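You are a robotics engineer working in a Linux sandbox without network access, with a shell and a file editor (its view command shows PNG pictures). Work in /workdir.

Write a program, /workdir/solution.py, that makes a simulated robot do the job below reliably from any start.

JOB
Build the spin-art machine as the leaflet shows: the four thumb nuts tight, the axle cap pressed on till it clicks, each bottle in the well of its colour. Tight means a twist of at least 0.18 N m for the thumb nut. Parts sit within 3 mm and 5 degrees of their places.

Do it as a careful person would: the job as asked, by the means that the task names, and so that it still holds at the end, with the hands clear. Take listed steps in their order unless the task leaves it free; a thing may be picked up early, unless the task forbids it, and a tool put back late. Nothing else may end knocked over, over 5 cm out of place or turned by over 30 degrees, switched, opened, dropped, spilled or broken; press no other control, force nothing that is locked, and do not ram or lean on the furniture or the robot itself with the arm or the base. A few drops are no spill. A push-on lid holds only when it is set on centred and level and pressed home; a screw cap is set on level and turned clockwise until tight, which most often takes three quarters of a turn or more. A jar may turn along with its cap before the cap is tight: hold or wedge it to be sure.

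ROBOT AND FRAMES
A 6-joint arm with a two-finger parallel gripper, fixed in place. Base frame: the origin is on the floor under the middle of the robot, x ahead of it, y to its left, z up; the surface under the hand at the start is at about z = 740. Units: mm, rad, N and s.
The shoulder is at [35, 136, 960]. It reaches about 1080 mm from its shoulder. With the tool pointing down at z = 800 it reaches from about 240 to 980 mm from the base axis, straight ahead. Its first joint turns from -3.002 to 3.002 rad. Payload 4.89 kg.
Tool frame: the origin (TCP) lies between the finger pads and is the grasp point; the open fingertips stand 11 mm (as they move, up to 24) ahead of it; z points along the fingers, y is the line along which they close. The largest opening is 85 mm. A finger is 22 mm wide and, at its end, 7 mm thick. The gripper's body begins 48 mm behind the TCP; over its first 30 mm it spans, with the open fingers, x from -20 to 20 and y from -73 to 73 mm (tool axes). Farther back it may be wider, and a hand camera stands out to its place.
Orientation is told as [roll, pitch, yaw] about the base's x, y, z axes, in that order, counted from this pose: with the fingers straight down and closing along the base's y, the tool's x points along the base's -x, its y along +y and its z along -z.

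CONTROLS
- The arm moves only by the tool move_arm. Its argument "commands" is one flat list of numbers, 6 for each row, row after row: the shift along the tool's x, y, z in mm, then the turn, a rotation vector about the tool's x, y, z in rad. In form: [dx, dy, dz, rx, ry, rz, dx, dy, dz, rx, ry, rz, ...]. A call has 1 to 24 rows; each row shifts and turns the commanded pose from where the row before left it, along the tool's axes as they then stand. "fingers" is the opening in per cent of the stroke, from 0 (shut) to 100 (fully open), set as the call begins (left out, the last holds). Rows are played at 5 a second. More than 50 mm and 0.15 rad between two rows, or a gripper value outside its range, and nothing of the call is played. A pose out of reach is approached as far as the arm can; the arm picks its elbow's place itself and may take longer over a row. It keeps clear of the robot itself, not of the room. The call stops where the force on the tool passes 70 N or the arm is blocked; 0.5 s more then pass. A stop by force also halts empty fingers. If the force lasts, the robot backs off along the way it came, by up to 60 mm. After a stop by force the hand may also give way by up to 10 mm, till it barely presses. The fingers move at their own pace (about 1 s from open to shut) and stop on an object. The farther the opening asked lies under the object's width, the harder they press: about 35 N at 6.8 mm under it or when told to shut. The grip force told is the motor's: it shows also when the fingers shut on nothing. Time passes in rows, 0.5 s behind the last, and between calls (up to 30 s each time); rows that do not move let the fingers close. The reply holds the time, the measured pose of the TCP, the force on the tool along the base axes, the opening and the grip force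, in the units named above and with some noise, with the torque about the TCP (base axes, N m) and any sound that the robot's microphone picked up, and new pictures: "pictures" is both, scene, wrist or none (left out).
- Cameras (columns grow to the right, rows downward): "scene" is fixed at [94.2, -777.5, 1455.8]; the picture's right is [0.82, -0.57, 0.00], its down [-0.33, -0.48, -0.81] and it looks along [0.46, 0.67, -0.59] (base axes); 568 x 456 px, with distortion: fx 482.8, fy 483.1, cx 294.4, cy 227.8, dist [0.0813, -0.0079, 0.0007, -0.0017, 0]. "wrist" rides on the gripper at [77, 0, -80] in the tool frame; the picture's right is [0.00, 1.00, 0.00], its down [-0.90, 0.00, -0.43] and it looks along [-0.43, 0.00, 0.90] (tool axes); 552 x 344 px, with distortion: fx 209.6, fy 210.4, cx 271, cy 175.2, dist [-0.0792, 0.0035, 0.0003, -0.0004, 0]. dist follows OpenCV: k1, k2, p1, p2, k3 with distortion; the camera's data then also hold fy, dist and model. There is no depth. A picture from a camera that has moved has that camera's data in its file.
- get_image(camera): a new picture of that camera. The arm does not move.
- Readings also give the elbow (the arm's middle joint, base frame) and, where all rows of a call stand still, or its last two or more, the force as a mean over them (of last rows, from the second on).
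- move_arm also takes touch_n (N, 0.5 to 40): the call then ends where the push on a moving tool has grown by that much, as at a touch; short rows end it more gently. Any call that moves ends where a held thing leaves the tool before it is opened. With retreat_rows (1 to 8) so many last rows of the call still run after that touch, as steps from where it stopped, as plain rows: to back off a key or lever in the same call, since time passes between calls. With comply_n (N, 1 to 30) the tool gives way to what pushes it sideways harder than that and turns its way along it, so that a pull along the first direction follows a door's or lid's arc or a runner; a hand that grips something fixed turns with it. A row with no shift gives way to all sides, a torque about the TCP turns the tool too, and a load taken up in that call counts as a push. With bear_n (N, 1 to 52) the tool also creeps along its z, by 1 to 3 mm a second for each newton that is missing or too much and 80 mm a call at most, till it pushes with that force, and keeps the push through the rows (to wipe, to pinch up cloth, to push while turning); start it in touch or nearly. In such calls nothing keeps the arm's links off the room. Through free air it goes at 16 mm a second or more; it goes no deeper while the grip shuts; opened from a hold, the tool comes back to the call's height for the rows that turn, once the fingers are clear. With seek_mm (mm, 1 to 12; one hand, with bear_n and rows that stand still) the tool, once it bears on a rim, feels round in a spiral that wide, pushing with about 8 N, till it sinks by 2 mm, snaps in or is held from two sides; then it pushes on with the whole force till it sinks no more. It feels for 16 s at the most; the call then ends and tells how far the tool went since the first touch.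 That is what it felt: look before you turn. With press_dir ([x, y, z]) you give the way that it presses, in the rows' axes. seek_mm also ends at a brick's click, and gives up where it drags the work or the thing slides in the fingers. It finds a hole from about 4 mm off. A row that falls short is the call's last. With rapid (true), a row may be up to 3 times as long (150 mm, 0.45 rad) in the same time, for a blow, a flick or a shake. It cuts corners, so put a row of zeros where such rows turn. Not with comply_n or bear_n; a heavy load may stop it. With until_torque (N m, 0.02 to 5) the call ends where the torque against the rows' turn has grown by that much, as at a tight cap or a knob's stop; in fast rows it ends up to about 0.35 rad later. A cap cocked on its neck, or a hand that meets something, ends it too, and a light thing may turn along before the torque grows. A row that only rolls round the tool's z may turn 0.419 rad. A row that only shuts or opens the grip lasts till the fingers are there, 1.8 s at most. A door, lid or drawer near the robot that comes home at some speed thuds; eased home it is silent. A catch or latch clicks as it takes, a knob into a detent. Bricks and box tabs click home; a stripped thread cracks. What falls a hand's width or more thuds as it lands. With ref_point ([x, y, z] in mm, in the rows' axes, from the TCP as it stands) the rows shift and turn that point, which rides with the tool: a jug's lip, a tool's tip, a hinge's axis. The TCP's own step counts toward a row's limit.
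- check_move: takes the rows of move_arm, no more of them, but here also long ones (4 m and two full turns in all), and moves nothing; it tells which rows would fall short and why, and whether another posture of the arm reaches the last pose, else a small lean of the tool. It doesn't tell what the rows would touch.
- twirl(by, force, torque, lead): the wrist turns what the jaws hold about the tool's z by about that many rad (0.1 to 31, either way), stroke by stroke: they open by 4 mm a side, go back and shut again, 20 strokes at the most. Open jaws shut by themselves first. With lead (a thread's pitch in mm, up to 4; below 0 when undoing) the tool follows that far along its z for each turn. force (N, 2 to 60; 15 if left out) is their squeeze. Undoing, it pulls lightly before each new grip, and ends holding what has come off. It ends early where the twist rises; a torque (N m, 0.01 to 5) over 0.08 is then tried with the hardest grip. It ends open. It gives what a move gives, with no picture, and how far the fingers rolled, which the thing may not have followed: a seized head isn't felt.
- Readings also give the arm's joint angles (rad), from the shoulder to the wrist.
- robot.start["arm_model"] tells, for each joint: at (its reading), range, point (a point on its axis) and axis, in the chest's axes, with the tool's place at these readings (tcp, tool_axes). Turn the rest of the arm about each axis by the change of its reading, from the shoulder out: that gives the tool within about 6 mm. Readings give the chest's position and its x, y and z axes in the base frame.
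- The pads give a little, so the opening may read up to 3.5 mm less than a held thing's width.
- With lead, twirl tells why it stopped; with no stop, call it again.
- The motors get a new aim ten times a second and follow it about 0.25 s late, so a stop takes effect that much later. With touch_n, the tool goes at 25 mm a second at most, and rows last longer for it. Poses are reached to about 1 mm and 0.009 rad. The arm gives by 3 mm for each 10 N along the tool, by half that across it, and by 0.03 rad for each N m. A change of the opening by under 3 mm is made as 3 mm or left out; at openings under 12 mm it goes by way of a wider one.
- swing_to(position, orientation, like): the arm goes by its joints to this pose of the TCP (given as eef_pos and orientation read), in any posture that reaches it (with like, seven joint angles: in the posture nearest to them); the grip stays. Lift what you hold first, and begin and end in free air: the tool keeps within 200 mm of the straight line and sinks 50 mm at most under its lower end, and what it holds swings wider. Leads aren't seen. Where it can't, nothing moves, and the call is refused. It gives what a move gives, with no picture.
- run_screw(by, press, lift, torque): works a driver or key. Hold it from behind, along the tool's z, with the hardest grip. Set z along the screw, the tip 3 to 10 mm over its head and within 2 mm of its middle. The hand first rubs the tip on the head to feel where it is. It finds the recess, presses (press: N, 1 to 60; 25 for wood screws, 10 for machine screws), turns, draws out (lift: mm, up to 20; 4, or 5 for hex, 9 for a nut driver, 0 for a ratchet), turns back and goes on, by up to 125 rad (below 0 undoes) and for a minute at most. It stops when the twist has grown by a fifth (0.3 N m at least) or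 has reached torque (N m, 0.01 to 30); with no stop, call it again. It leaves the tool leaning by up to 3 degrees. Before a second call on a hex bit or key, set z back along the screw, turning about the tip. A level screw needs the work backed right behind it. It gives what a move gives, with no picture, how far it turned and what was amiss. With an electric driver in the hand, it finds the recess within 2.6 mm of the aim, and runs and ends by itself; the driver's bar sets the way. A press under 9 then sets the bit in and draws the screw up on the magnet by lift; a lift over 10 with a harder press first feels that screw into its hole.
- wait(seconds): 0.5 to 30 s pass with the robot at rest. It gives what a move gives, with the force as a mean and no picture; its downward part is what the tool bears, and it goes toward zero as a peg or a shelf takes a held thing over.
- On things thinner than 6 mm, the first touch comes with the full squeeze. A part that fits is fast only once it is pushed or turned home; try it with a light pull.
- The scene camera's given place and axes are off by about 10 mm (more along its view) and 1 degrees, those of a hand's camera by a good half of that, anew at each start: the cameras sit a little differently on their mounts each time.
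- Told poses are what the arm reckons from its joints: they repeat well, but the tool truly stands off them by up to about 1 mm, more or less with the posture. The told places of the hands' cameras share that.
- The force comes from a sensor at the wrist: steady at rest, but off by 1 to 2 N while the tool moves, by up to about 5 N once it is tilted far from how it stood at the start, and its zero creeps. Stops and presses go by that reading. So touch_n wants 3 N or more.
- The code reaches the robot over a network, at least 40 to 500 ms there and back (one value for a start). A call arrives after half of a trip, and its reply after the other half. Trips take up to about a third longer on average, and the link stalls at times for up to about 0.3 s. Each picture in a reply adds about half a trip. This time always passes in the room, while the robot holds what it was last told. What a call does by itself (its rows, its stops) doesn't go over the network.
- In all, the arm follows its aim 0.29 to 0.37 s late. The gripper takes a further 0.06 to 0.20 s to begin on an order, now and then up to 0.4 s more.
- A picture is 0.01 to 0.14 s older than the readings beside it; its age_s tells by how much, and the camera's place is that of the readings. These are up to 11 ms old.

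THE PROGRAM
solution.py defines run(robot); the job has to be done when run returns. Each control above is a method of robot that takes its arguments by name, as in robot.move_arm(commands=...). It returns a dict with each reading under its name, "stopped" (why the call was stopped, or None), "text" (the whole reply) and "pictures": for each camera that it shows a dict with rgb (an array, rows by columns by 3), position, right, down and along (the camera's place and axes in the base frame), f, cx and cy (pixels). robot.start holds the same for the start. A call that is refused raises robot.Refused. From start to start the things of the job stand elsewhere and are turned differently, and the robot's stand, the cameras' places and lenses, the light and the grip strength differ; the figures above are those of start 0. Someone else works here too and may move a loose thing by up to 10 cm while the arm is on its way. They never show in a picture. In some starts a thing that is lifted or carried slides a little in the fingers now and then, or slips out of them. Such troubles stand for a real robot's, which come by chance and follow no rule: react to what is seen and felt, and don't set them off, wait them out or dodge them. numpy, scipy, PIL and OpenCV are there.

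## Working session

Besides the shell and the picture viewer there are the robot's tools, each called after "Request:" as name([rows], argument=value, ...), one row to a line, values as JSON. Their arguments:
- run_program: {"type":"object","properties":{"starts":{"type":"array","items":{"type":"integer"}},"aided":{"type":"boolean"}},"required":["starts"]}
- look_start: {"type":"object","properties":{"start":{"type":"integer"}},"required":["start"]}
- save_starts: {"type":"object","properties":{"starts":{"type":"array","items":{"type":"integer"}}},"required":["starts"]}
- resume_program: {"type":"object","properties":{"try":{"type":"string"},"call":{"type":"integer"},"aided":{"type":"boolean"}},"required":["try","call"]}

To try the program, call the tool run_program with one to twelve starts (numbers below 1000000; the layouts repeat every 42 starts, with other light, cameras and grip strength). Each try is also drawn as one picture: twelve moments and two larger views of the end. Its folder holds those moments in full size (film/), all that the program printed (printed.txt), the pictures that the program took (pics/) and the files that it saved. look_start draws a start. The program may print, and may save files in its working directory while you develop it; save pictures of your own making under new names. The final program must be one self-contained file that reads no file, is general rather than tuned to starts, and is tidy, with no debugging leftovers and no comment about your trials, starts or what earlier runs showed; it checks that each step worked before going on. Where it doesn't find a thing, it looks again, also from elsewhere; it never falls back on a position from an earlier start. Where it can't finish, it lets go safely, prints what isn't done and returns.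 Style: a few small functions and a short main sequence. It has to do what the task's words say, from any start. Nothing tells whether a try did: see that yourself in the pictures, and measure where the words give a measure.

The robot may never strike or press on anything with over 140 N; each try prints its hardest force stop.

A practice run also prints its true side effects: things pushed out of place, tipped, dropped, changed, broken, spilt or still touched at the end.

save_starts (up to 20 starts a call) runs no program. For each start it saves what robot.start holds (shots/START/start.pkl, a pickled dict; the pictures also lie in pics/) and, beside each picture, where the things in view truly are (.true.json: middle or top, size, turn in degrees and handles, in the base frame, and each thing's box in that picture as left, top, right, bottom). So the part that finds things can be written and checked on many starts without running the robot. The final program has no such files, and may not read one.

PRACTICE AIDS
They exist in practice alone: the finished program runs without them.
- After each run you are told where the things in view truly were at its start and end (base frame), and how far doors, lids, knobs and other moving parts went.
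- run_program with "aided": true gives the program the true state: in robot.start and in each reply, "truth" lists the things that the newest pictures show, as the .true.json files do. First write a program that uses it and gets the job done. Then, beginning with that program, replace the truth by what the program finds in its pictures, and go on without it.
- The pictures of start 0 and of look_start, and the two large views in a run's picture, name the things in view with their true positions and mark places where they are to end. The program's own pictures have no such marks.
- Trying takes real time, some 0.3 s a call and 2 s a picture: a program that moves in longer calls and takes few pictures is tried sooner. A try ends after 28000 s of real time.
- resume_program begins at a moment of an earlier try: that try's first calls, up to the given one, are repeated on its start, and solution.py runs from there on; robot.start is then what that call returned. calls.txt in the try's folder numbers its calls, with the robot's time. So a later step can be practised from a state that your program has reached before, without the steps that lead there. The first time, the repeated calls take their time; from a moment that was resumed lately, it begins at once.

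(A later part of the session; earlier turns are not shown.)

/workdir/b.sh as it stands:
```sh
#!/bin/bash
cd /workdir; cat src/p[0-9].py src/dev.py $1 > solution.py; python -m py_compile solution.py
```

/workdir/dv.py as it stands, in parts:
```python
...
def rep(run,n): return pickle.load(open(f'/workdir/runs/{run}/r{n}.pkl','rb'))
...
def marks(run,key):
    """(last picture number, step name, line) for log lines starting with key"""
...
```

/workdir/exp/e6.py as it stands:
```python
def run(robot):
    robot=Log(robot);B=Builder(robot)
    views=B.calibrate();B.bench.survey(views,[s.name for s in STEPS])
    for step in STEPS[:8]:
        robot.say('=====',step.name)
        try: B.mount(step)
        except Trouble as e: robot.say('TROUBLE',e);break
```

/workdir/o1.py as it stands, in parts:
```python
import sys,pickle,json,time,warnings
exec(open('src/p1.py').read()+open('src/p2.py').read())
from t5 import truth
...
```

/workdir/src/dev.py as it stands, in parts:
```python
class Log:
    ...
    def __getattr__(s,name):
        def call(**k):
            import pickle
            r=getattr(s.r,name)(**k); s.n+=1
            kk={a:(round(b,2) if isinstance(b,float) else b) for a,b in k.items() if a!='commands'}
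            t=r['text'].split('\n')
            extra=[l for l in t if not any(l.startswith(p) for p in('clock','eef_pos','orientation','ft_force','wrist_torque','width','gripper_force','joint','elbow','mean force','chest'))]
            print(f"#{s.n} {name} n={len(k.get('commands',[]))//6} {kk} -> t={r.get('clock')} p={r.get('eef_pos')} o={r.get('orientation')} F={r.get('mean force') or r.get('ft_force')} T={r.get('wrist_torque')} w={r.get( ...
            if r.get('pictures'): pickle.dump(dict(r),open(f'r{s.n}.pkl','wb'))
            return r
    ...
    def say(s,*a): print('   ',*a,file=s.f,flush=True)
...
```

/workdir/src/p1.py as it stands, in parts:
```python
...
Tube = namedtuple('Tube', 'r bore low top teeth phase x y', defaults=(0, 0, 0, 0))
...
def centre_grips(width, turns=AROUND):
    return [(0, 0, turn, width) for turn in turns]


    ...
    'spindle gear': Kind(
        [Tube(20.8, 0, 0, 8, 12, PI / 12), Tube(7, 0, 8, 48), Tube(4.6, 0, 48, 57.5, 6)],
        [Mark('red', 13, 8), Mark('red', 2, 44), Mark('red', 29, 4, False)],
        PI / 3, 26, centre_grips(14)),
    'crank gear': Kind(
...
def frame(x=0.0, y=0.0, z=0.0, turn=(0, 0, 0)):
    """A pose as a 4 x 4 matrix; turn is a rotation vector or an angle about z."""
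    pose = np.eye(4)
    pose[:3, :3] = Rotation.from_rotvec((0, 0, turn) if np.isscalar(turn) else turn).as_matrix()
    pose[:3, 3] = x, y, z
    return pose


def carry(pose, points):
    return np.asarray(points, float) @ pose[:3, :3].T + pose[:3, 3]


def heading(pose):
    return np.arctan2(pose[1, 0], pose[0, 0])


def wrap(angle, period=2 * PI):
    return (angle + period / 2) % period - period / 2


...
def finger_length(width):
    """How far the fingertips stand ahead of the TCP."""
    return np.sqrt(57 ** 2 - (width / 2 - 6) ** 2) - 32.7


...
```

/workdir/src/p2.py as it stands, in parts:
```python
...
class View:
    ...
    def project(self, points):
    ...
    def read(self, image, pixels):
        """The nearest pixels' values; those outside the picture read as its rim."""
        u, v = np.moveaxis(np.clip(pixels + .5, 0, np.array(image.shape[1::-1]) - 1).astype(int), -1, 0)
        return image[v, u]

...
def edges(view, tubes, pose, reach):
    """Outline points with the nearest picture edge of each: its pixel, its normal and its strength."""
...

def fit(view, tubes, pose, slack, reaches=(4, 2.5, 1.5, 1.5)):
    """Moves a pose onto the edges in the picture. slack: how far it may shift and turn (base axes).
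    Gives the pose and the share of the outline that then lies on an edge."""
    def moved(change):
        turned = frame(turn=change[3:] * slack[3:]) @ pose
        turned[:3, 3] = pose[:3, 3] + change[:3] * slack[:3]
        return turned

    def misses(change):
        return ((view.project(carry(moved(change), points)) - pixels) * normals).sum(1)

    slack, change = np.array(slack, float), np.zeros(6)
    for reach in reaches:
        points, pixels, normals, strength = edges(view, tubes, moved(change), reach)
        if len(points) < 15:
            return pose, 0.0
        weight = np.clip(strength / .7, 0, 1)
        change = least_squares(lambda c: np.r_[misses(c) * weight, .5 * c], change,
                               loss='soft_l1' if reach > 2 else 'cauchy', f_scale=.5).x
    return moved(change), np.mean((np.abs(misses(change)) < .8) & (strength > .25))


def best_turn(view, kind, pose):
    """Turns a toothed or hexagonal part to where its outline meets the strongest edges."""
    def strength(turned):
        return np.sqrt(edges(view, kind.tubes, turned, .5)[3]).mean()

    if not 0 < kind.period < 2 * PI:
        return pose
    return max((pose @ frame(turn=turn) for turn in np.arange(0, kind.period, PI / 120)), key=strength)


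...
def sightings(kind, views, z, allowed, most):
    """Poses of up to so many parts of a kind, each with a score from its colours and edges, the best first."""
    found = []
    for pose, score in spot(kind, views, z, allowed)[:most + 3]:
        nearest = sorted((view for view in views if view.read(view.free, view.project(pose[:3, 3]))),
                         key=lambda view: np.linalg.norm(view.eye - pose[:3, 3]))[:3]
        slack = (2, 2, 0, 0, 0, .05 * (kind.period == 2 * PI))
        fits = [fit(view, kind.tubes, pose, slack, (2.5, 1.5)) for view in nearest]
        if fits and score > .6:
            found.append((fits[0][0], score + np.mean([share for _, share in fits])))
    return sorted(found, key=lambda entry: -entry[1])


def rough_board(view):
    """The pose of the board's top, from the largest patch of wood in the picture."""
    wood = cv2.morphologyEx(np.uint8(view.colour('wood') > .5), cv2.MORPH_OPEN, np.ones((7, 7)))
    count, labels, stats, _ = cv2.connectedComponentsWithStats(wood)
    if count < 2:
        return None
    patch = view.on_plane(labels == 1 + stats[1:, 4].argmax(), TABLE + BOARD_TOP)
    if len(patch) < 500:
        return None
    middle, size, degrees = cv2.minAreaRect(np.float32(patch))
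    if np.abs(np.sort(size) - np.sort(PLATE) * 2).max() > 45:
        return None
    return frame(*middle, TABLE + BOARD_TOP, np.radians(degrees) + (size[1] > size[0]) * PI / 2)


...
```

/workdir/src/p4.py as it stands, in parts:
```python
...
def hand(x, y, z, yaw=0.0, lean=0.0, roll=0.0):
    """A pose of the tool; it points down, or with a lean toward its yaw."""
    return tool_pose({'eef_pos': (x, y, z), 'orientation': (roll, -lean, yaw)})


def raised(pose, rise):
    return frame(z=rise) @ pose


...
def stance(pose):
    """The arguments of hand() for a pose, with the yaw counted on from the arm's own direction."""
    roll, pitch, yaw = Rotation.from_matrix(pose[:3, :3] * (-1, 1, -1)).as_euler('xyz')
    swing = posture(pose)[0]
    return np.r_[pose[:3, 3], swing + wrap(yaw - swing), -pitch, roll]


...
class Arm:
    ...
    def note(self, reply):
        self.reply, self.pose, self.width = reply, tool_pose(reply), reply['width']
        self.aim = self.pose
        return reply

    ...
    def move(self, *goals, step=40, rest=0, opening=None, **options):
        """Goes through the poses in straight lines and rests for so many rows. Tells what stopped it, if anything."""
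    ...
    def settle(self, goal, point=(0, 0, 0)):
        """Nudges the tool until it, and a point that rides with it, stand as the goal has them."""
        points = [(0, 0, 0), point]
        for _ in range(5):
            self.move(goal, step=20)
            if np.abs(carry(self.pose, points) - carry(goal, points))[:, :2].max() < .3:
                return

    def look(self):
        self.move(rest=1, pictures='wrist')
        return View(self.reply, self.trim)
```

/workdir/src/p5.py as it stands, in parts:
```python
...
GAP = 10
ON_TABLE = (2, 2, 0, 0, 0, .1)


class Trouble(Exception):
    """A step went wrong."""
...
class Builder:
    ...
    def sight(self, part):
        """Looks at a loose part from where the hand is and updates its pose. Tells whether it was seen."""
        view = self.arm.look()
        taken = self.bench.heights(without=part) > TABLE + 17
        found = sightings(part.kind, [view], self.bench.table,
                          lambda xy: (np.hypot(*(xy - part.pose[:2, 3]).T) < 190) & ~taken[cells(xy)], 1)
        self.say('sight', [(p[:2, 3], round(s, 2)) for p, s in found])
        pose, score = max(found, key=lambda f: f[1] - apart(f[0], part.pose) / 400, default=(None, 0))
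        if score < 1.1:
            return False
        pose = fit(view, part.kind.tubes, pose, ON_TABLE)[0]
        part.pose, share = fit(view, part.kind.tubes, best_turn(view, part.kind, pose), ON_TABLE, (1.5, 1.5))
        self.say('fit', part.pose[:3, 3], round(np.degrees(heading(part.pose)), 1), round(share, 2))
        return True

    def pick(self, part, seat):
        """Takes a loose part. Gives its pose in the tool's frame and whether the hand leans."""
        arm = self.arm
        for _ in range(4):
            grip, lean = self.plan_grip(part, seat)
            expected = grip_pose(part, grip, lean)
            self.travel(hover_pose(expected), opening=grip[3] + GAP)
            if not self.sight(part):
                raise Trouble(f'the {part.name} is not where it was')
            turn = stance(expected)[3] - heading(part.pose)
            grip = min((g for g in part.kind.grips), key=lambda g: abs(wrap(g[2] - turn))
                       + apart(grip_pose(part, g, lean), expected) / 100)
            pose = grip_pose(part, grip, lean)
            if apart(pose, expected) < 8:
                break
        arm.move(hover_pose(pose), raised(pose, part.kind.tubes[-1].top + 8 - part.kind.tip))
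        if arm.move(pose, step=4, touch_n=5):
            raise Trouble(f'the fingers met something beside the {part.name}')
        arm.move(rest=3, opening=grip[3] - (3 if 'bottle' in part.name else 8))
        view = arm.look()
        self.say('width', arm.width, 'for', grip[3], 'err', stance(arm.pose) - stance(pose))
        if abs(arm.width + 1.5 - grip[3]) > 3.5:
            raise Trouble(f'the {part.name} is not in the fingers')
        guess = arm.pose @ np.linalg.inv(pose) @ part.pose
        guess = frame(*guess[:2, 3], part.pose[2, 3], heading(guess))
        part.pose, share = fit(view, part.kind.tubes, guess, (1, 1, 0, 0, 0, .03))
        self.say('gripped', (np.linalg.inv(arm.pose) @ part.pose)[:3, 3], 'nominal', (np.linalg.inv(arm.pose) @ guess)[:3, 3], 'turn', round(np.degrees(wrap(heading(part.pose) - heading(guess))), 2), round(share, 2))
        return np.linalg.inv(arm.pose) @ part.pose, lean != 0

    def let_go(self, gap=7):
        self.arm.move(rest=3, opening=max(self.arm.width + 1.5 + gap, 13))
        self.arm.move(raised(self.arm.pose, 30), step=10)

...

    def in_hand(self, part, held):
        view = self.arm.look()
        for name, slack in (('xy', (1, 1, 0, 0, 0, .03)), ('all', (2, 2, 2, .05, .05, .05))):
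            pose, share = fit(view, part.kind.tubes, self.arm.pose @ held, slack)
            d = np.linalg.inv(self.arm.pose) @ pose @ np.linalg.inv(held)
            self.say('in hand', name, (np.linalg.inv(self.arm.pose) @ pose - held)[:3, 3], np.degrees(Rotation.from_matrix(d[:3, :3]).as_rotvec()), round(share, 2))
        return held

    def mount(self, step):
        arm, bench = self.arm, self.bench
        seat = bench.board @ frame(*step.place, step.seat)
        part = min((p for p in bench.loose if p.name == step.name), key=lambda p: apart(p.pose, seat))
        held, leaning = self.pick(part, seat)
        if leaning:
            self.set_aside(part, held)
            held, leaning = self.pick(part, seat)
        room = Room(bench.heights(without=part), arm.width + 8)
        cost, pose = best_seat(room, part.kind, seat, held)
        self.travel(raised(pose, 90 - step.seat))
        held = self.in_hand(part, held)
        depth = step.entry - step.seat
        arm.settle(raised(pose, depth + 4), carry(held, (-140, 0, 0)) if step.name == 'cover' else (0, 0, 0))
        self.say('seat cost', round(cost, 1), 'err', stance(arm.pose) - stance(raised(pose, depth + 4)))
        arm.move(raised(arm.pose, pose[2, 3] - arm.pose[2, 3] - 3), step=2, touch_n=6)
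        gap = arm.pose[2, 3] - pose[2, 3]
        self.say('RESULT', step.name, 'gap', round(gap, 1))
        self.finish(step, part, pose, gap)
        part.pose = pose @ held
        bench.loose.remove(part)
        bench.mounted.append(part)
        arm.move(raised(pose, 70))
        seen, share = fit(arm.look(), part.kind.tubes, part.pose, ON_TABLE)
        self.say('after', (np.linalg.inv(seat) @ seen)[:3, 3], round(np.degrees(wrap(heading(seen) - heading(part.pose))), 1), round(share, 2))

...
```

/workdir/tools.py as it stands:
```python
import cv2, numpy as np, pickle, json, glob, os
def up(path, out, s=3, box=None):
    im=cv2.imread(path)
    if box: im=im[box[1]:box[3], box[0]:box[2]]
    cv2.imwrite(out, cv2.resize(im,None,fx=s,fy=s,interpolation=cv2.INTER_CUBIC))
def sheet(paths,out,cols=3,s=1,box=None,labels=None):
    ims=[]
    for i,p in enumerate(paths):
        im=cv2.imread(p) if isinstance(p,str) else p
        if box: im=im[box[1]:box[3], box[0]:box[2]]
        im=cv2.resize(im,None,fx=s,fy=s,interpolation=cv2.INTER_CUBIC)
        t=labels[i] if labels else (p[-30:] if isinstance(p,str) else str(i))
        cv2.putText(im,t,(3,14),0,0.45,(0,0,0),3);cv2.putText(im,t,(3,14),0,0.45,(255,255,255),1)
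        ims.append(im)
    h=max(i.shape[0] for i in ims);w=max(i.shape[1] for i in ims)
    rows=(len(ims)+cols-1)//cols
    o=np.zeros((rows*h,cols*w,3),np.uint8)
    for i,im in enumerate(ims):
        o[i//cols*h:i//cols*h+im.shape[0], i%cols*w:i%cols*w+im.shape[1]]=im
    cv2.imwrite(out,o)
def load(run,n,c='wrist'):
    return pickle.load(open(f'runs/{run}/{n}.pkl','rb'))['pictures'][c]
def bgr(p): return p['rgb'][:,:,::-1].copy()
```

View /workdir/v/a.png

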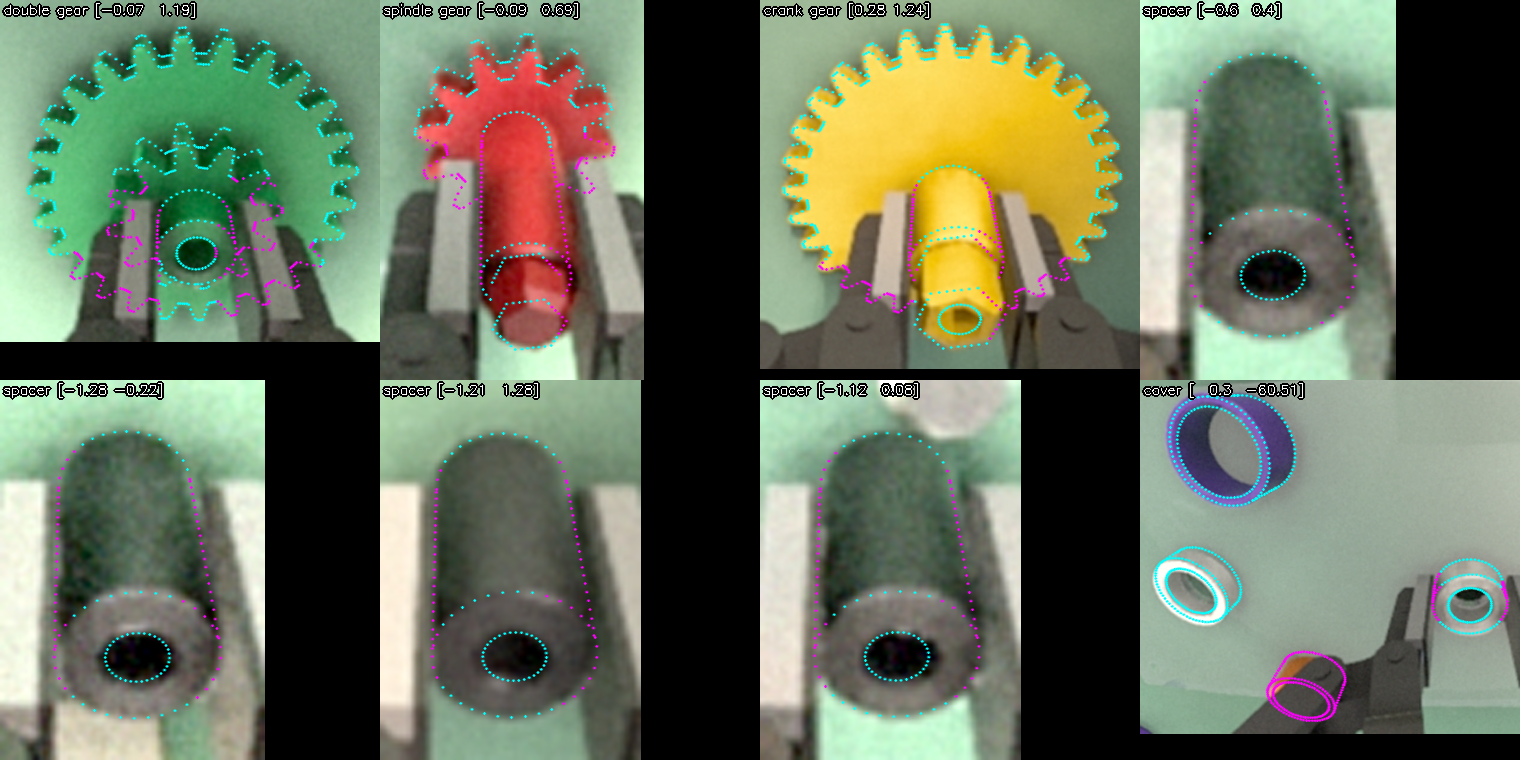

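```bash
cd /workdir && python - <<'E'
s=open('src/p2.py').read()
a=s.index("def fit(view");b=s.index("def best_turn")
s=s[:a]+'''def fit(views, tubes, pose, slack, reaches=(4, 2.5, 1.5, 1.5), pivot=None):
    """Moves a pose onto the edges in the pictures. slack: how far it is likely to shift and to turn about
    the pivot, along the hand's level axes. Gives the pose and the share of its outline that is on an edge."""
    axes = frame(*(pose[:3, 3] if pivot is None else pivot), heading(views[-1].tool))
    local = np.linalg.inv(axes) @ pose

    def moved(change):
        return axes @ frame(*(change * slack)[:3], (change * slack)[3:]) @ local

    def misses(change):
        return np.concatenate([((view.project(carry(moved(change), points)) - pixels) * normals).sum(1)
                               for view, (points, pixels, normals, _) in zip(views, found)])

    change = np.zeros(6)
    for reach in reaches:
        found = [edges(view, tubes, moved(change), reach) for view in views]
        strength = np.concatenate([entry[3] for entry in found])
        if len(strength) < 15:
            return pose, 0.0
        for _ in range(3):
            miss = misses(change)
            slope = np.stack([misses(change + step) - miss for step in np.eye(6) * .01]) * 100
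            weight = np.clip(strength / .7, 0, 1) / (1 + (3 * miss / reach) ** 2) * 300 / len(miss)
            change -= np.linalg.solve(slope * weight @ slope.T + np.eye(6), slope * weight @ miss + change)
    return moved(change), np.mean((np.abs(misses(change)) < .8) & (strength > .25))


'''+s[b:]
s=s.replace("fit(view, kind.tubes, pose, slack, (2.5, 1.5))","fit([view], kind.tubes, pose, slack, (2.5, 1.5))")
open('src/p2.py','w').write(s)
s=open('src/p1.py').read()
s=s.replace("Tube(7, 0, 8, 48), Tube(4.6, 0, 48, 57.5, 6)","Tube(7.9, 0, 8, 48), Tube(4.8, 0, 48, 57.5, 6)").replace("centre_grips(14)","centre_grips(16)")
open('src/p1.py','w').write(s)

s=open('src/p5.py').read()
s=s.replace("ON_TABLE = (2, 2, 0, 0, 0, .1)","ON_TABLE = (2, 2, 0, 0, 0, .1)\nIN_HAND = (.4, 1.5, 3, .01, .03, .02)")
s=s.replace("""            return False
        pose = fit(view, part.kind.tubes, pose, ON_TABLE)[0]
        part.pose, share = fit(view, part""","""            return None
        pose = fit([view], part.kind.tubes, pose, ON_TABLE)[0]
        part.pose, share = fit([view], part""").replace("""round(share, 2))
        return True""","""round(share, 2))
        return view""")
s=s.replace("""            if not self.sight(part):
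""","""            above = self.sight(part)
            if above is None:
""")
a=s.index("        arm.move(rest=3, opening=grip[3]");b=s.index("    def let_go")
s=s[:a]+'''        old = part.pose
        part.pose, share = fit([above, arm.look()], part.kind.tubes, part.pose, (1, 1, 1.5, 0, 0, .03))
        self.say('close', (part.pose - old)[:3, 3], 'tool', (np.linalg.inv(arm.pose) @ part.pose)[:3, 3], 'turn', round(np.degrees(wrap(heading(part.pose) - heading(old))), 2), round(share, 2))
        held = np.linalg.inv(arm.pose) @ part.pose
        arm.move(rest=3, opening=grip[3] - (3 if 'bottle' in part.name else 8))
        self.say('width', arm.width, 'for', grip[3], 'err', stance(arm.pose) - stance(pose))
        if abs(arm.width - grip[3]) > 3.5:
            raise Trouble(f'the {part.name} is not in the fingers')
        return held, lean != 0

'''+s[b:]
a=s.index("    def in_hand");b=s.index("    def mount")
s=s[:a]+'''    def in_hand(self, part, held):
        arm = self.arm
        view = arm.look()
        pose, share = fit([view], part.kind.tubes, arm.pose @ held, IN_HAND, (6, 4, 2.5, 1.5, 1.5), carry(arm.pose, (0, 0, 12)))
        now = np.linalg.inv(arm.pose) @ pose
        self.say('in hand', now[:3, 3], 'change', (now - held)[:3, 3], np.degrees(Rotation.from_matrix((now @ np.linalg.inv(held))[:3, :3]).as_rotvec()), round(share, 2))
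        return now

'''+s[b:]
a=s.index("        held = self.in_hand(part, held)")
s=s[:a]+'''        seat, held = pose @ held, self.in_hand(part, held)
        pose = seat @ np.linalg.inv(held)
        if step.name != 'cover':
            pose = hand(*stance(pose)[:4])
            pose = frame(*(seat - pose @ held)[:3, 3]) @ pose
        depth = step.entry - step.seat
        arm.settle(raised(pose, depth + 4), carry(held, (140, 0, 0)) if step.name == 'cover' else (0, 0, 0))
        self.say('seat cost', round(cost, 1), 'err', stance(arm.pose) - stance(raised(pose, depth + 4)))
        arm.move(raised(arm.pose, pose[2, 3] - arm.pose[2, 3] - 3), step=2, touch_n=6)
        gap = arm.pose[2, 3] - pose[2, 3]
        self.say('RESULT', step.name, 'gap', round(gap, 1))
        for _ in range(3):
            if gap < 1.5 or step.name in ('thumb nut', 'axle cap'):
                break
            arm.move(rest=2, bear_n=10, seek_mm=3)
            gap = arm.pose[2, 3] - pose[2, 3]
            self.say('SEEK gap', round(gap, 1), (arm.pose - pose)[:2, 3], arm.reply['stopped'])
        self.finish(step, part, pose, gap)
        part.pose = seat
        bench.loose.remove(part)
        bench.mounted.append(part)
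        arm.move(raised(hand(*stance(pose)[:4]), 70))
        seen, share = fit([arm.look()], part.kind.tubes, part.pose, ON_TABLE)
        self.say('after', (np.linalg.inv(bench.board) @ seen)[:2, 3] - step.place, round(np.degrees(wrap(heading(seen) - heading(part.pose))), 1), round(share, 2))

    def finish(self, step, part, pose, gap):
        arm = self.arm
        if step.name == 'thumb nut':
            for _ in range(4):
                z = arm.pose[2, 3]
                arm.note(arm.robot.twirl(by=31, force=15, torque=.25, lead=1))
                self.say('TWIRL gap', round(arm.pose[2, 3] - pose[2, 3], 1), arm.reply['stopped'], arm.reply['text'][-300:])
                if arm.reply['stopped'] or arm.pose[2, 3] - pose[2, 3] < 1:
                    break
        if step.name == 'axle cap':
            arm.move(rest=10, bear_n=20)
            self.say('PRESS gap', round(arm.pose[2, 3] - pose[2, 3], 1), arm.reply['text'][-200:])
            self.let_go()
            top = hand(*carry(pose @ self.held, (0, 0, 15 + finger_length(0))), stance(pose)[3])
            arm.move(raised(top, 20), opening=0)
            arm.move(raised(top, -3), step=2, touch_n=4)
            self.say('top gap', round(arm.pose[2, 3] - top[2, 3], 1))
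            arm.move(rest=15, bear_n=50)
            self.say('top gap', round(arm.pose[2, 3] - top[2, 3], 1), arm.reply['text'][-200:])
            arm.move(raised(top, 20))
            return
        self.let_go()


'''
s=s.replace("        pose = seat @ np.linalg.inv(held)\n        if step","        self.held = held\n        pose = seat @ np.linalg.inv(held)\n        if step")
open('src/p5.py','w').write(s)
s=open('src/dev.py').read()
s=s.replace("""            t=r['text'].split('\\n')
            extra=[l for l in t if not any(""","""            t=r['text'].split('\\n')
            extra=[l for l in t if not l.startswith('stopped in') and not any(""")
open('src/dev.py','w').write(s)
E
sed -i 's/STEPS\[:8\]/STEPS/' exp/e6.py; ./b.sh exp/e6.py
```

```text
(no output)
```

Request:
run_program(starts=[0])

```text
start 0: the program ran to its end; ended at 1013 s after 396 calls; force stops 0; side effects: none; picture: runs/011_start0/film.png
truly, at the start (base frame, mm): spindle gear middle [382.0, -232.0, 769.0], turned -68.0 degrees; double gear middle [394.0, -378.0, 755.0], turned -108.0 degrees; crank gear middle [534.0, -203.0, 765.0], turned -80.0 degrees; spacer middle [492.0, 166.0, 756.0], turned -46.0 degrees; spacer middle [725.0, 175.0, 756.0], turned -25.0 degrees; spacer middle [444.0, 40.0, 756.0], turned -56.0 degrees; spacer middle [738.0, 129.0, 756.0], turned 51.0 degrees; gear cover middle [628.0, 320.0, 750.0], turned 0.0 degrees; splash guard middle [708.0, -229.0, 760.0], turned -91.0 degrees; turntable middle [740.0, -416.0, 750.0], turned -172.0 degrees; round canvas middle [391.0, 486.0, 748.0], turned 91.0 degrees; crank middle [737.0, -92.0, 760.0], turned -84.0 degrees; dropper bottle middle [821.0, 474.0, 780.0], turned -117.0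 degrees; dropper bottle middle [353.0, 352.0, 780.0], turned 142.0 degrees; thumb nut middle [395.0, 143.0, 746.0], turned -64.0 degrees; thumb nut middle [453.0, -13.0, 746.0], turned -129.0 degrees
truly, at the end (base frame, mm): double gear middle [603.0, 46.0, 783.0], turned -97.0 degrees; crank gear middle [604.0, -18.0, 803.0], turned -36.0 degrees; spacer middle [540.0, 166.0, 784.0], turned -66.0 degrees; spacer middle [679.0, 160.0, 784.0], turned -55.0 degrees; spacer middle [542.0, -81.0, 784.0], turned -48.0 degrees; spacer middle [668.0, -80.0, 784.0], turned 61.0 degrees; gear cover middle [604.0, 43.0, 810.0], turned -89.0 degrees; splash guard middle [604.0, 104.0, 824.0], turned 22.0 degrees; turntable middle [605.0, 106.0, 832.0], turned -154.0 degrees; round canvas middle [607.0, 108.0, 837.0], turned 57.0 degrees; crank middle [602.0, -34.0, 835.0], turned -96.0 degrees; dropper bottle middle [545.0, 23.0, 844.0], turned -122.0 degrees; dropper bottle middle [344.0, 432.0, 754.0], turned -173.0 degrees; thumb nut middle [554.0, 166.0, 813.0], turned 140.0 degrees; thumb nut middle [556.0, -88.0, 810.0], turned -137.0 degrees; thumb nut middle [683.0, -83.0, 810.0], turned -64.0 degrees
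```

```bash
cd /workdir && grep -v '^#' runs/011_start0/log.txt | grep -v -e '^ *sight' -e '^ *plan' -e '^ *fit' -e 'seat cost' | sed 's/ err \[.*//' | cut -c1-260 | grep -v '^[a-z]'
```

```text
    board [608.63  39.86 768.92] -90.05411087241369 [-6.74  1.56  2.18  0.1   0.47  1.76] 1251 [np.float32(0.0), np.float32(155.52444)]
    ===== double gear
    close [-0.15  0.29  0.64] tool [ 1.1   0.62 43.04] turn -0.01 0.67
    width 17.6 for 17.2
    in hand [ 0.23  0.41 43.74] change [-0.87 -0.21  0.7 ] [ 0.02 -1.07  0.16] 0.64
    RESULT double gear gap 0.1
    after [-0.39 -0.25] -0.0 0.69
    ===== spindle gear
    close [-0.01  0.06  0.64] tool [ 0.6   0.29 49.84] turn 0.47 0.53
    width 15.6 for 16
    in hand [ 2.18  1.78 52.47] change [1.58 1.49 2.63] [-0.13  2.2   0.37] 0.43
    RESULT spindle gear gap 27.0
    SEEK gap 2.0 [ 0.26 -2.34] stopped in row 2: it sank and bears again, or is held from two sides; the commanded pose is now the measured one
    SEEK gap 1.8 [-0.94 -2.74] stopped in row 2: it sank and bears again, or is held from two sides; the commanded pose is now the measured one
    SEEK gap 2.1 [-1.34 -0.94] stopped in row 2: it sank and bears again, or is held from two sides; the commanded pose is now the measured one
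    after [ 0.   -1.61] -1.9 0.47
    ===== crank gear
    close [-0.45  0.03  1.09] tool [ 0.86 -0.14 38.8 ] turn 0.05 0.71
    width 21.4 for 21.8
    in hand [ 0.75  0.76 38.9 ] change [-0.11  0.9   0.1 ] [-0.03  0.13  0.09] 0.64
    RESULT crank gear gap 61.6
    SEEK gap 1.7 [-0.53  1.7 ] stopped in row 2: it sank and bears again, or is held from two sides; the commanded pose is now the measured one
    SEEK gap 1.7 [-0.73  0.8 ] stopped in row 2: it sank and bears again, or is held from two sides; the commanded pose is now the measured one
    SEEK gap 1.5 [-2.43  1.1 ] stopped in row 2: it sank and bears again, or is held from two sides; the commanded pose is now the measured one
    after [-0.83 -1.55] -0.3 0.63
    ===== spacer
    close [-0.22  0.21  1.14] tool [ 0.5   0.01 34.44] turn -0.0 0.68
    width 17.6 for 17.6
    in hand [ 1.42  1.24 35.07] change [0.92 1.24 0.63] [-0.36  2.6   0.02] 0.76
    RESULT spacer gap 48.6
    SEEK gap 0.0 [-2.4   0.87] stopped in row 2: it sank and bears again, or is held from two sides; the commanded pose is now the measured one
    after [-0.05  0.26] 0.0 0.55
    ===== spacer
    close [0.1  0.06 0.66] tool [-0.17  0.02 35.43] turn -0.0 0.52
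    width 17.9 for 17.6
    in hand [-0.96  0.89 36.06] change [-0.79  0.87  0.63] [ 0.08 -0.63  0.  ] 0.67
    RESULT spacer gap 46.4
    SEEK gap -0.4 [-5.25  2.19] stopped in row 2: it sank and bears again, or is held from two sides; the commanded pose is now the measured one
    after [-1.89 -0.67] 0.3 0.44
    ===== spacer
    close [0.18 0.19 0.6 ] tool [ 0.27  0.11 35.08] turn -0.0 0.58
    width 17.6 for 17.6
    in hand [-0.15  0.74 35.38] change [-0.42  0.63  0.3 ] [-0.08 -0.43  0.  ] 0.72
    RESULT spacer gap 48.8
    SEEK gap 0.7 [-2.74  2.28] stopped in row 2: it sank and bears again, or is held from two sides; the commanded pose is now the measured one
    after [-2.53 -1.88] 4.9 0.47
    ===== spacer
    close [-0.18  0.03  0.73] tool [ 0.27  0.03 35.86] turn -0.0 0.73
    width 17.6 for 17.6
    in hand [-0.72  0.9  35.81] change [-0.98  0.88 -0.05] [ 0.21 -1.41  0.01] 0.7
    RESULT spacer gap 48.8
    SEEK gap 48.9 [ 2.81 -0.03] None
    SEEK gap 0.7 [ 6.91 -1.23] stopped in row 2: it sank and bears again, or is held from two sides; the commanded pose is now the measured one
    after [1.79 0.38] -11.2 0.59
    ===== cover
    close [-0.52 -0.37  1.43] tool [  0.35 -60.1   27.55] turn 0.07 0.59
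    width 30.0 for 29.6
    in hand [ -0.35 -58.77  27.56] change [-0.7   1.33  0.01] [ 0.04 -0.78 -0.13] 0.57
    RESULT cover gap 25.8
    SEEK gap 18.7 [-3.42  2.08] stopped in row 2: it sank and bears again, or is held from two sides; the commanded pose is now the measured one
    SEEK gap 0.5 [-5.92  3.98] stopped in row 2: it sank and bears again, or is held from two sides; the commanded pose is now the measured one
    after [-0.96 -0.81] 0.6 0.21
    ===== thumb nut
    close [-0.27  0.21  1.03] tool [-0.22 -0.05 26.26] turn -0.0 0.74
    width 25.4 for 26
    in hand [ 0.31  0.71 26.05] change [ 0.53  0.76 -0.21] [ 0.19  2.1  -0.02] 0.66
    RESULT thumb nut gap 13.3
    TWIRL gap 10.6 the grip shut on nothing 07, -0.02]
    after [ 0.5  -0.99] -0.4 0.3
    ===== thumb nut
    close [ 0.34  0.34 -0.04] tool [-0.98  1.03 28.24] turn -0.0 0.76
    width 26.1 for 26
    aside [454.  80.]
    gap 0.05908517055763696
    close [0.01 0.08 0.52] tool [ 0.77 -0.1  27.16] turn -0.0 0.76
    width 26.1 for 26
    in hand [ 0.45  0.61 27.76] change [-0.32  0.72  0.6 ] [-0.17  0.03  0.  ] 0.71
    RESULT thumb nut gap 12.3
    TWIRL gap 9.2 the grip shut on nothing -0.12, 0.01]
    after [-0.3  -1.59] -0.0 0.24
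    ===== thumb nut
    close [ 0.12  0.42 -0.16] tool [ 0.1   0.41 28.14] turn -0.0 0.66
    width 25.4 for 26
    in hand [-0.42  0.78 30.67] change [-0.52  0.37  2.53] [-0.09 -0.73  0.02] 0.61
    RESULT thumb nut gap 11.1
    TWIRL gap 8.9 the grip shut on nothing .07, 0.02]
    after [ 1.78 -1.55] 0.0 0.28
    ===== thumb nut
    close [0.37 0.4  0.66] tool [ 0.12  0.13 27.12] turn -0.0 0.65
    width 25.4 for 26
    in hand [-0.59  0.62 29.73] change [-0.71  0.48  2.61] [-0.07 -1.19  0.01] 0.71
    RESULT thumb nut gap 6.5
    TWIRL gap 7.3 the grip shut on nothing 0.06, -0.01]
    after [-0.13 -2.3 ] 0.0 0.33
    ===== splash guard
    close [ 0.12  0.31 -1.2 ] tool [-0.41  0.56 28.38] turn -0.0 0.34
    width 36.7 for 35
    in hand [ 0.24  0.78 29.28] change [0.65 0.22 0.9 ] [ 0.29 -0.69 -0.07] 0.33
    RESULT splash guard gap 12.6
    SEEK gap -2.4 [-5.67  6.4 ] stopped in row 2: it sank and bears again, or is held from two sides; the commanded pose is now the measured one
    after [-0.89 -1.82] -0.0 0.3
    ===== turntable
    close [0.16 0.63 1.65] tool [  0.26 -44.1   32.44] turn 0.1 0.72
    width 4.3 for 3
    in hand [ -0.61 -43.01  32.35] change [-0.87  1.1  -0.09] [-0.47 -0.28 -0.89] 0.73
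    RESULT turntable gap 9.4
    SEEK gap 1.5 [2.56 3.43] stopped in row 2: it sank and bears again, or is held from two sides; the commanded pose is now the measured one
    SEEK gap -3.6 [0.06 7.33] stopped in row 2: it sank and bears again, or is held from two sides; the commanded pose is now the measured one
    after [-0.44 -1.07] 11.3 0.37
    ===== canvas
    close [-0.36 -0.09  0.94] tool [-0.17  0.09 24.35] turn -0.01 0.8
    width 55.4 for 56
    in hand [ 0.61  0.08 22.83] change [ 0.78 -0.01 -1.51] [-0.21 -5.06 -0.09] 0.5
    RESULT canvas gap 16.3
    SEEK gap 14.4 [-0.5   0.21] None
    SEEK gap 12.3 [-2.1   1.21] None
    SEEK gap 11.7 [-2.8   6.11] None
    after [-1.87 -0.75] -0.0 0.37
    ===== crank
    close [ 0.06 -0.26  0.68] tool [-14.87   0.22  25.31] turn -0.17 0.75
    width 30.0 for 30
    aside [422.  32.]
    gap 0.08492292986102257
    close [-0.06 -0.52  0.55] tool [-1.53  0.45 26.6 ] turn 0.74 0.64
    width 30.0 for 30
    in hand [-2.82  1.33 27.98] change [-1.29  0.88  1.38] [-0.09 -1.43  1.21] 0.67
    RESULT crank gap 15.6
    SEEK gap 11.6 [-4.13  0.33] stopped in row 2: it sank and bears again, or is held from two sides; the commanded pose is now the measured one
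    SEEK gap 1.1 [-3.73 -0.07] stopped in row 2: it sank and bears again, or is held from two sides; the commanded pose is now the measured one
    after [-0.89 -2.49] 2.6 0.28
    ===== axle cap
    close [ 0.21  0.11 -0.5 ] tool [-6.18  0.08 31.15] turn 0.0 0.91
    width 17.6 for 17.6
    aside [454. -32.]
    gap -0.29934947828303393
    close [-0.09  0.1   0.72] tool [ 0.88  0.3  27.26] turn -0.0 0.77
    width 17.9 for 17.6
    in hand [ 0.37  0.09 29.23] change [-0.51 -0.21  1.97] [-0.28 -0.61  0.01] 0.8
    RESULT axle cap gap 9.9
    PRESS gap 8.8 .504]
    top gap -3.6
    top gap -4.8 lbow: [194.0, -31.9, 1362.0]
    after [1.25 0.9 ] 6.9 0.46
    ===== purple bottle
    close [-0.26  0.    1.11] tool [ 0.26  0.56 52.17] turn -0.0 0.56
    width 26.9 for 27
    in hand [ 0.15  0.55 51.67] change [-0.12 -0.01 -0.5 ] [-0.21 -0.43 -0.01] 0.54
    RESULT purple bottle gap 16.9
    SEEK gap 1.1 [-2.91  3.89] stopped in row 2: it sank and bears again, or is held from two sides; the commanded pose is now the measured one
    after [-0.28 -1.04] 0.1 0.22
    ===== orange bottle
    close [-0.31 -0.17  0.89] tool [ 0.74 -0.28 53.7 ] turn -0.0 0.62
    width 26.9 for 27
    TROUBLE stopped in row 9: the held thing left the tool; the commanded pose is now the measured one
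```

View /workdir/runs/011_start0/film.png

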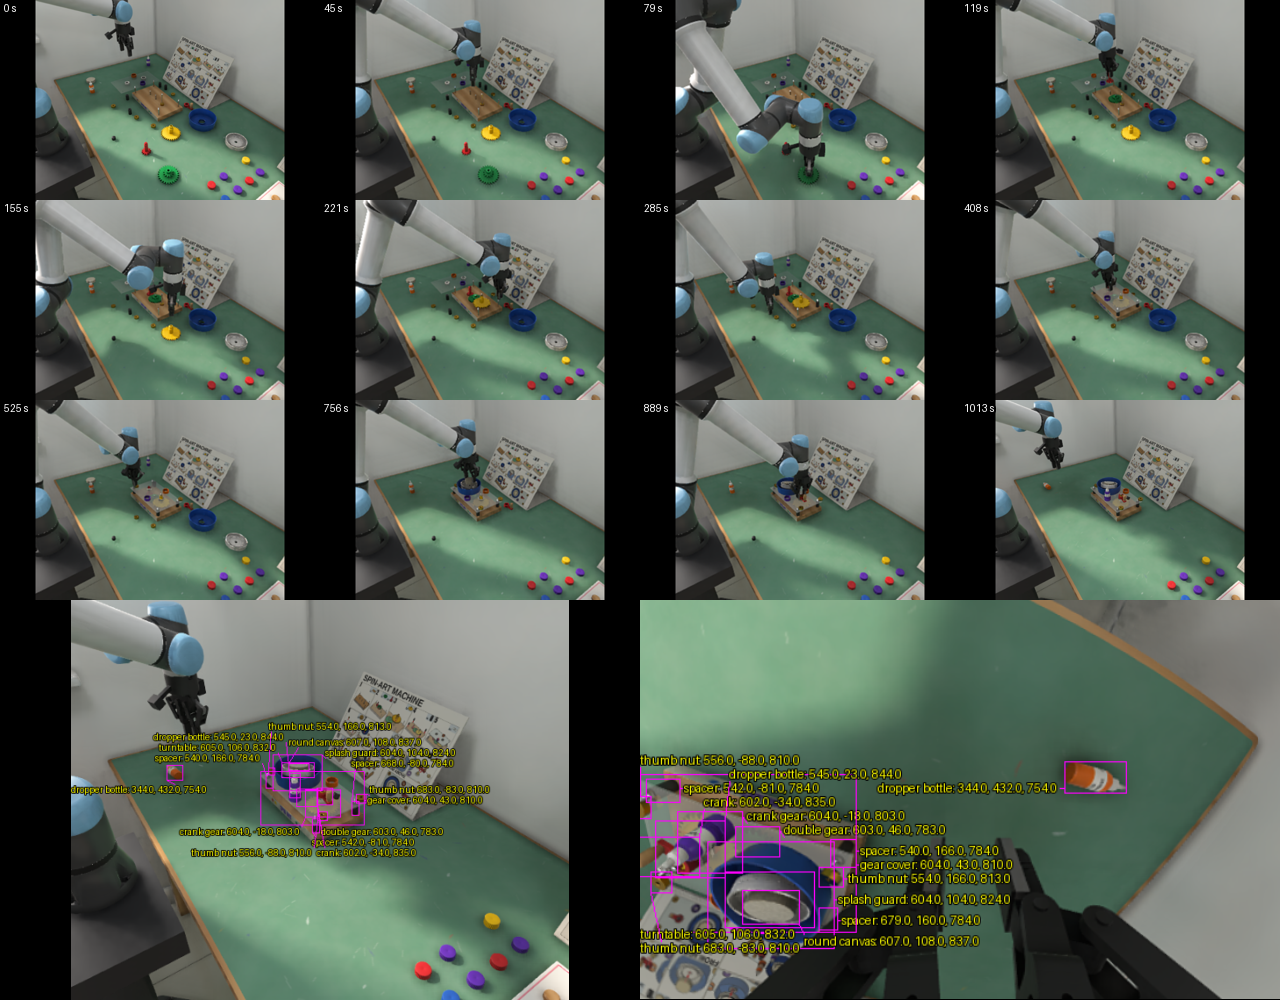

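```bash
cd /workdir && tail -5 runs/011_start0/log.txt | cut -c1-330; cat > o7.py <<'E'
from dv import *
run=sys.argv[1];key=sys.argv[2];sel=eval(sys.argv[3]);M=marks(run,key)
M=[M[i] for i in sel]
sheet([rep(run,n)['pictures']['wrist']['rgb'][...,::-1].copy() for n,_,_ in M],'v/a.png',3,labels=[f'{n} {a}' for n,a,_ in M])
E
python o7.py 011_start0 'in hand' '[0,1,2,3,7,8,10,12,13,14,15,17]'
```

```text
    close [-0.31 -0.17  0.89] tool [ 0.74 -0.28 53.7 ] turn -0.0 0.62
#395 move_arm n=3 {'fingers': 28.24} -> t=1010.2 p=[354.5, 352.7, 795.5] o=[0.003, 0.003, 0.463] F=[-0.89, -0.56, 1.21] T=[0.08, -0.09, 0.03] w=26.9 g=19.9 stop=None 
    width 26.9 for 27 err [ 0.45  0.34  0.78  0.   -0.    0.  ]
#396 move_arm n=21 {} -> t=1012.7 p=[381.5, 264.5, 954.4] o=[0.007, 0.001, 0.357] F=[-0.7, -0.5, 0.1] T=[0.08, -0.1, 0.0] w=24.6 g=0.1 stop=stopped in row 9: the held thing left the tool; the commanded pose is now the measured one heard: thud, thud
    TROUBLE stopped in row 9: the held thing left the tool; the commanded pose is now the measured one
```

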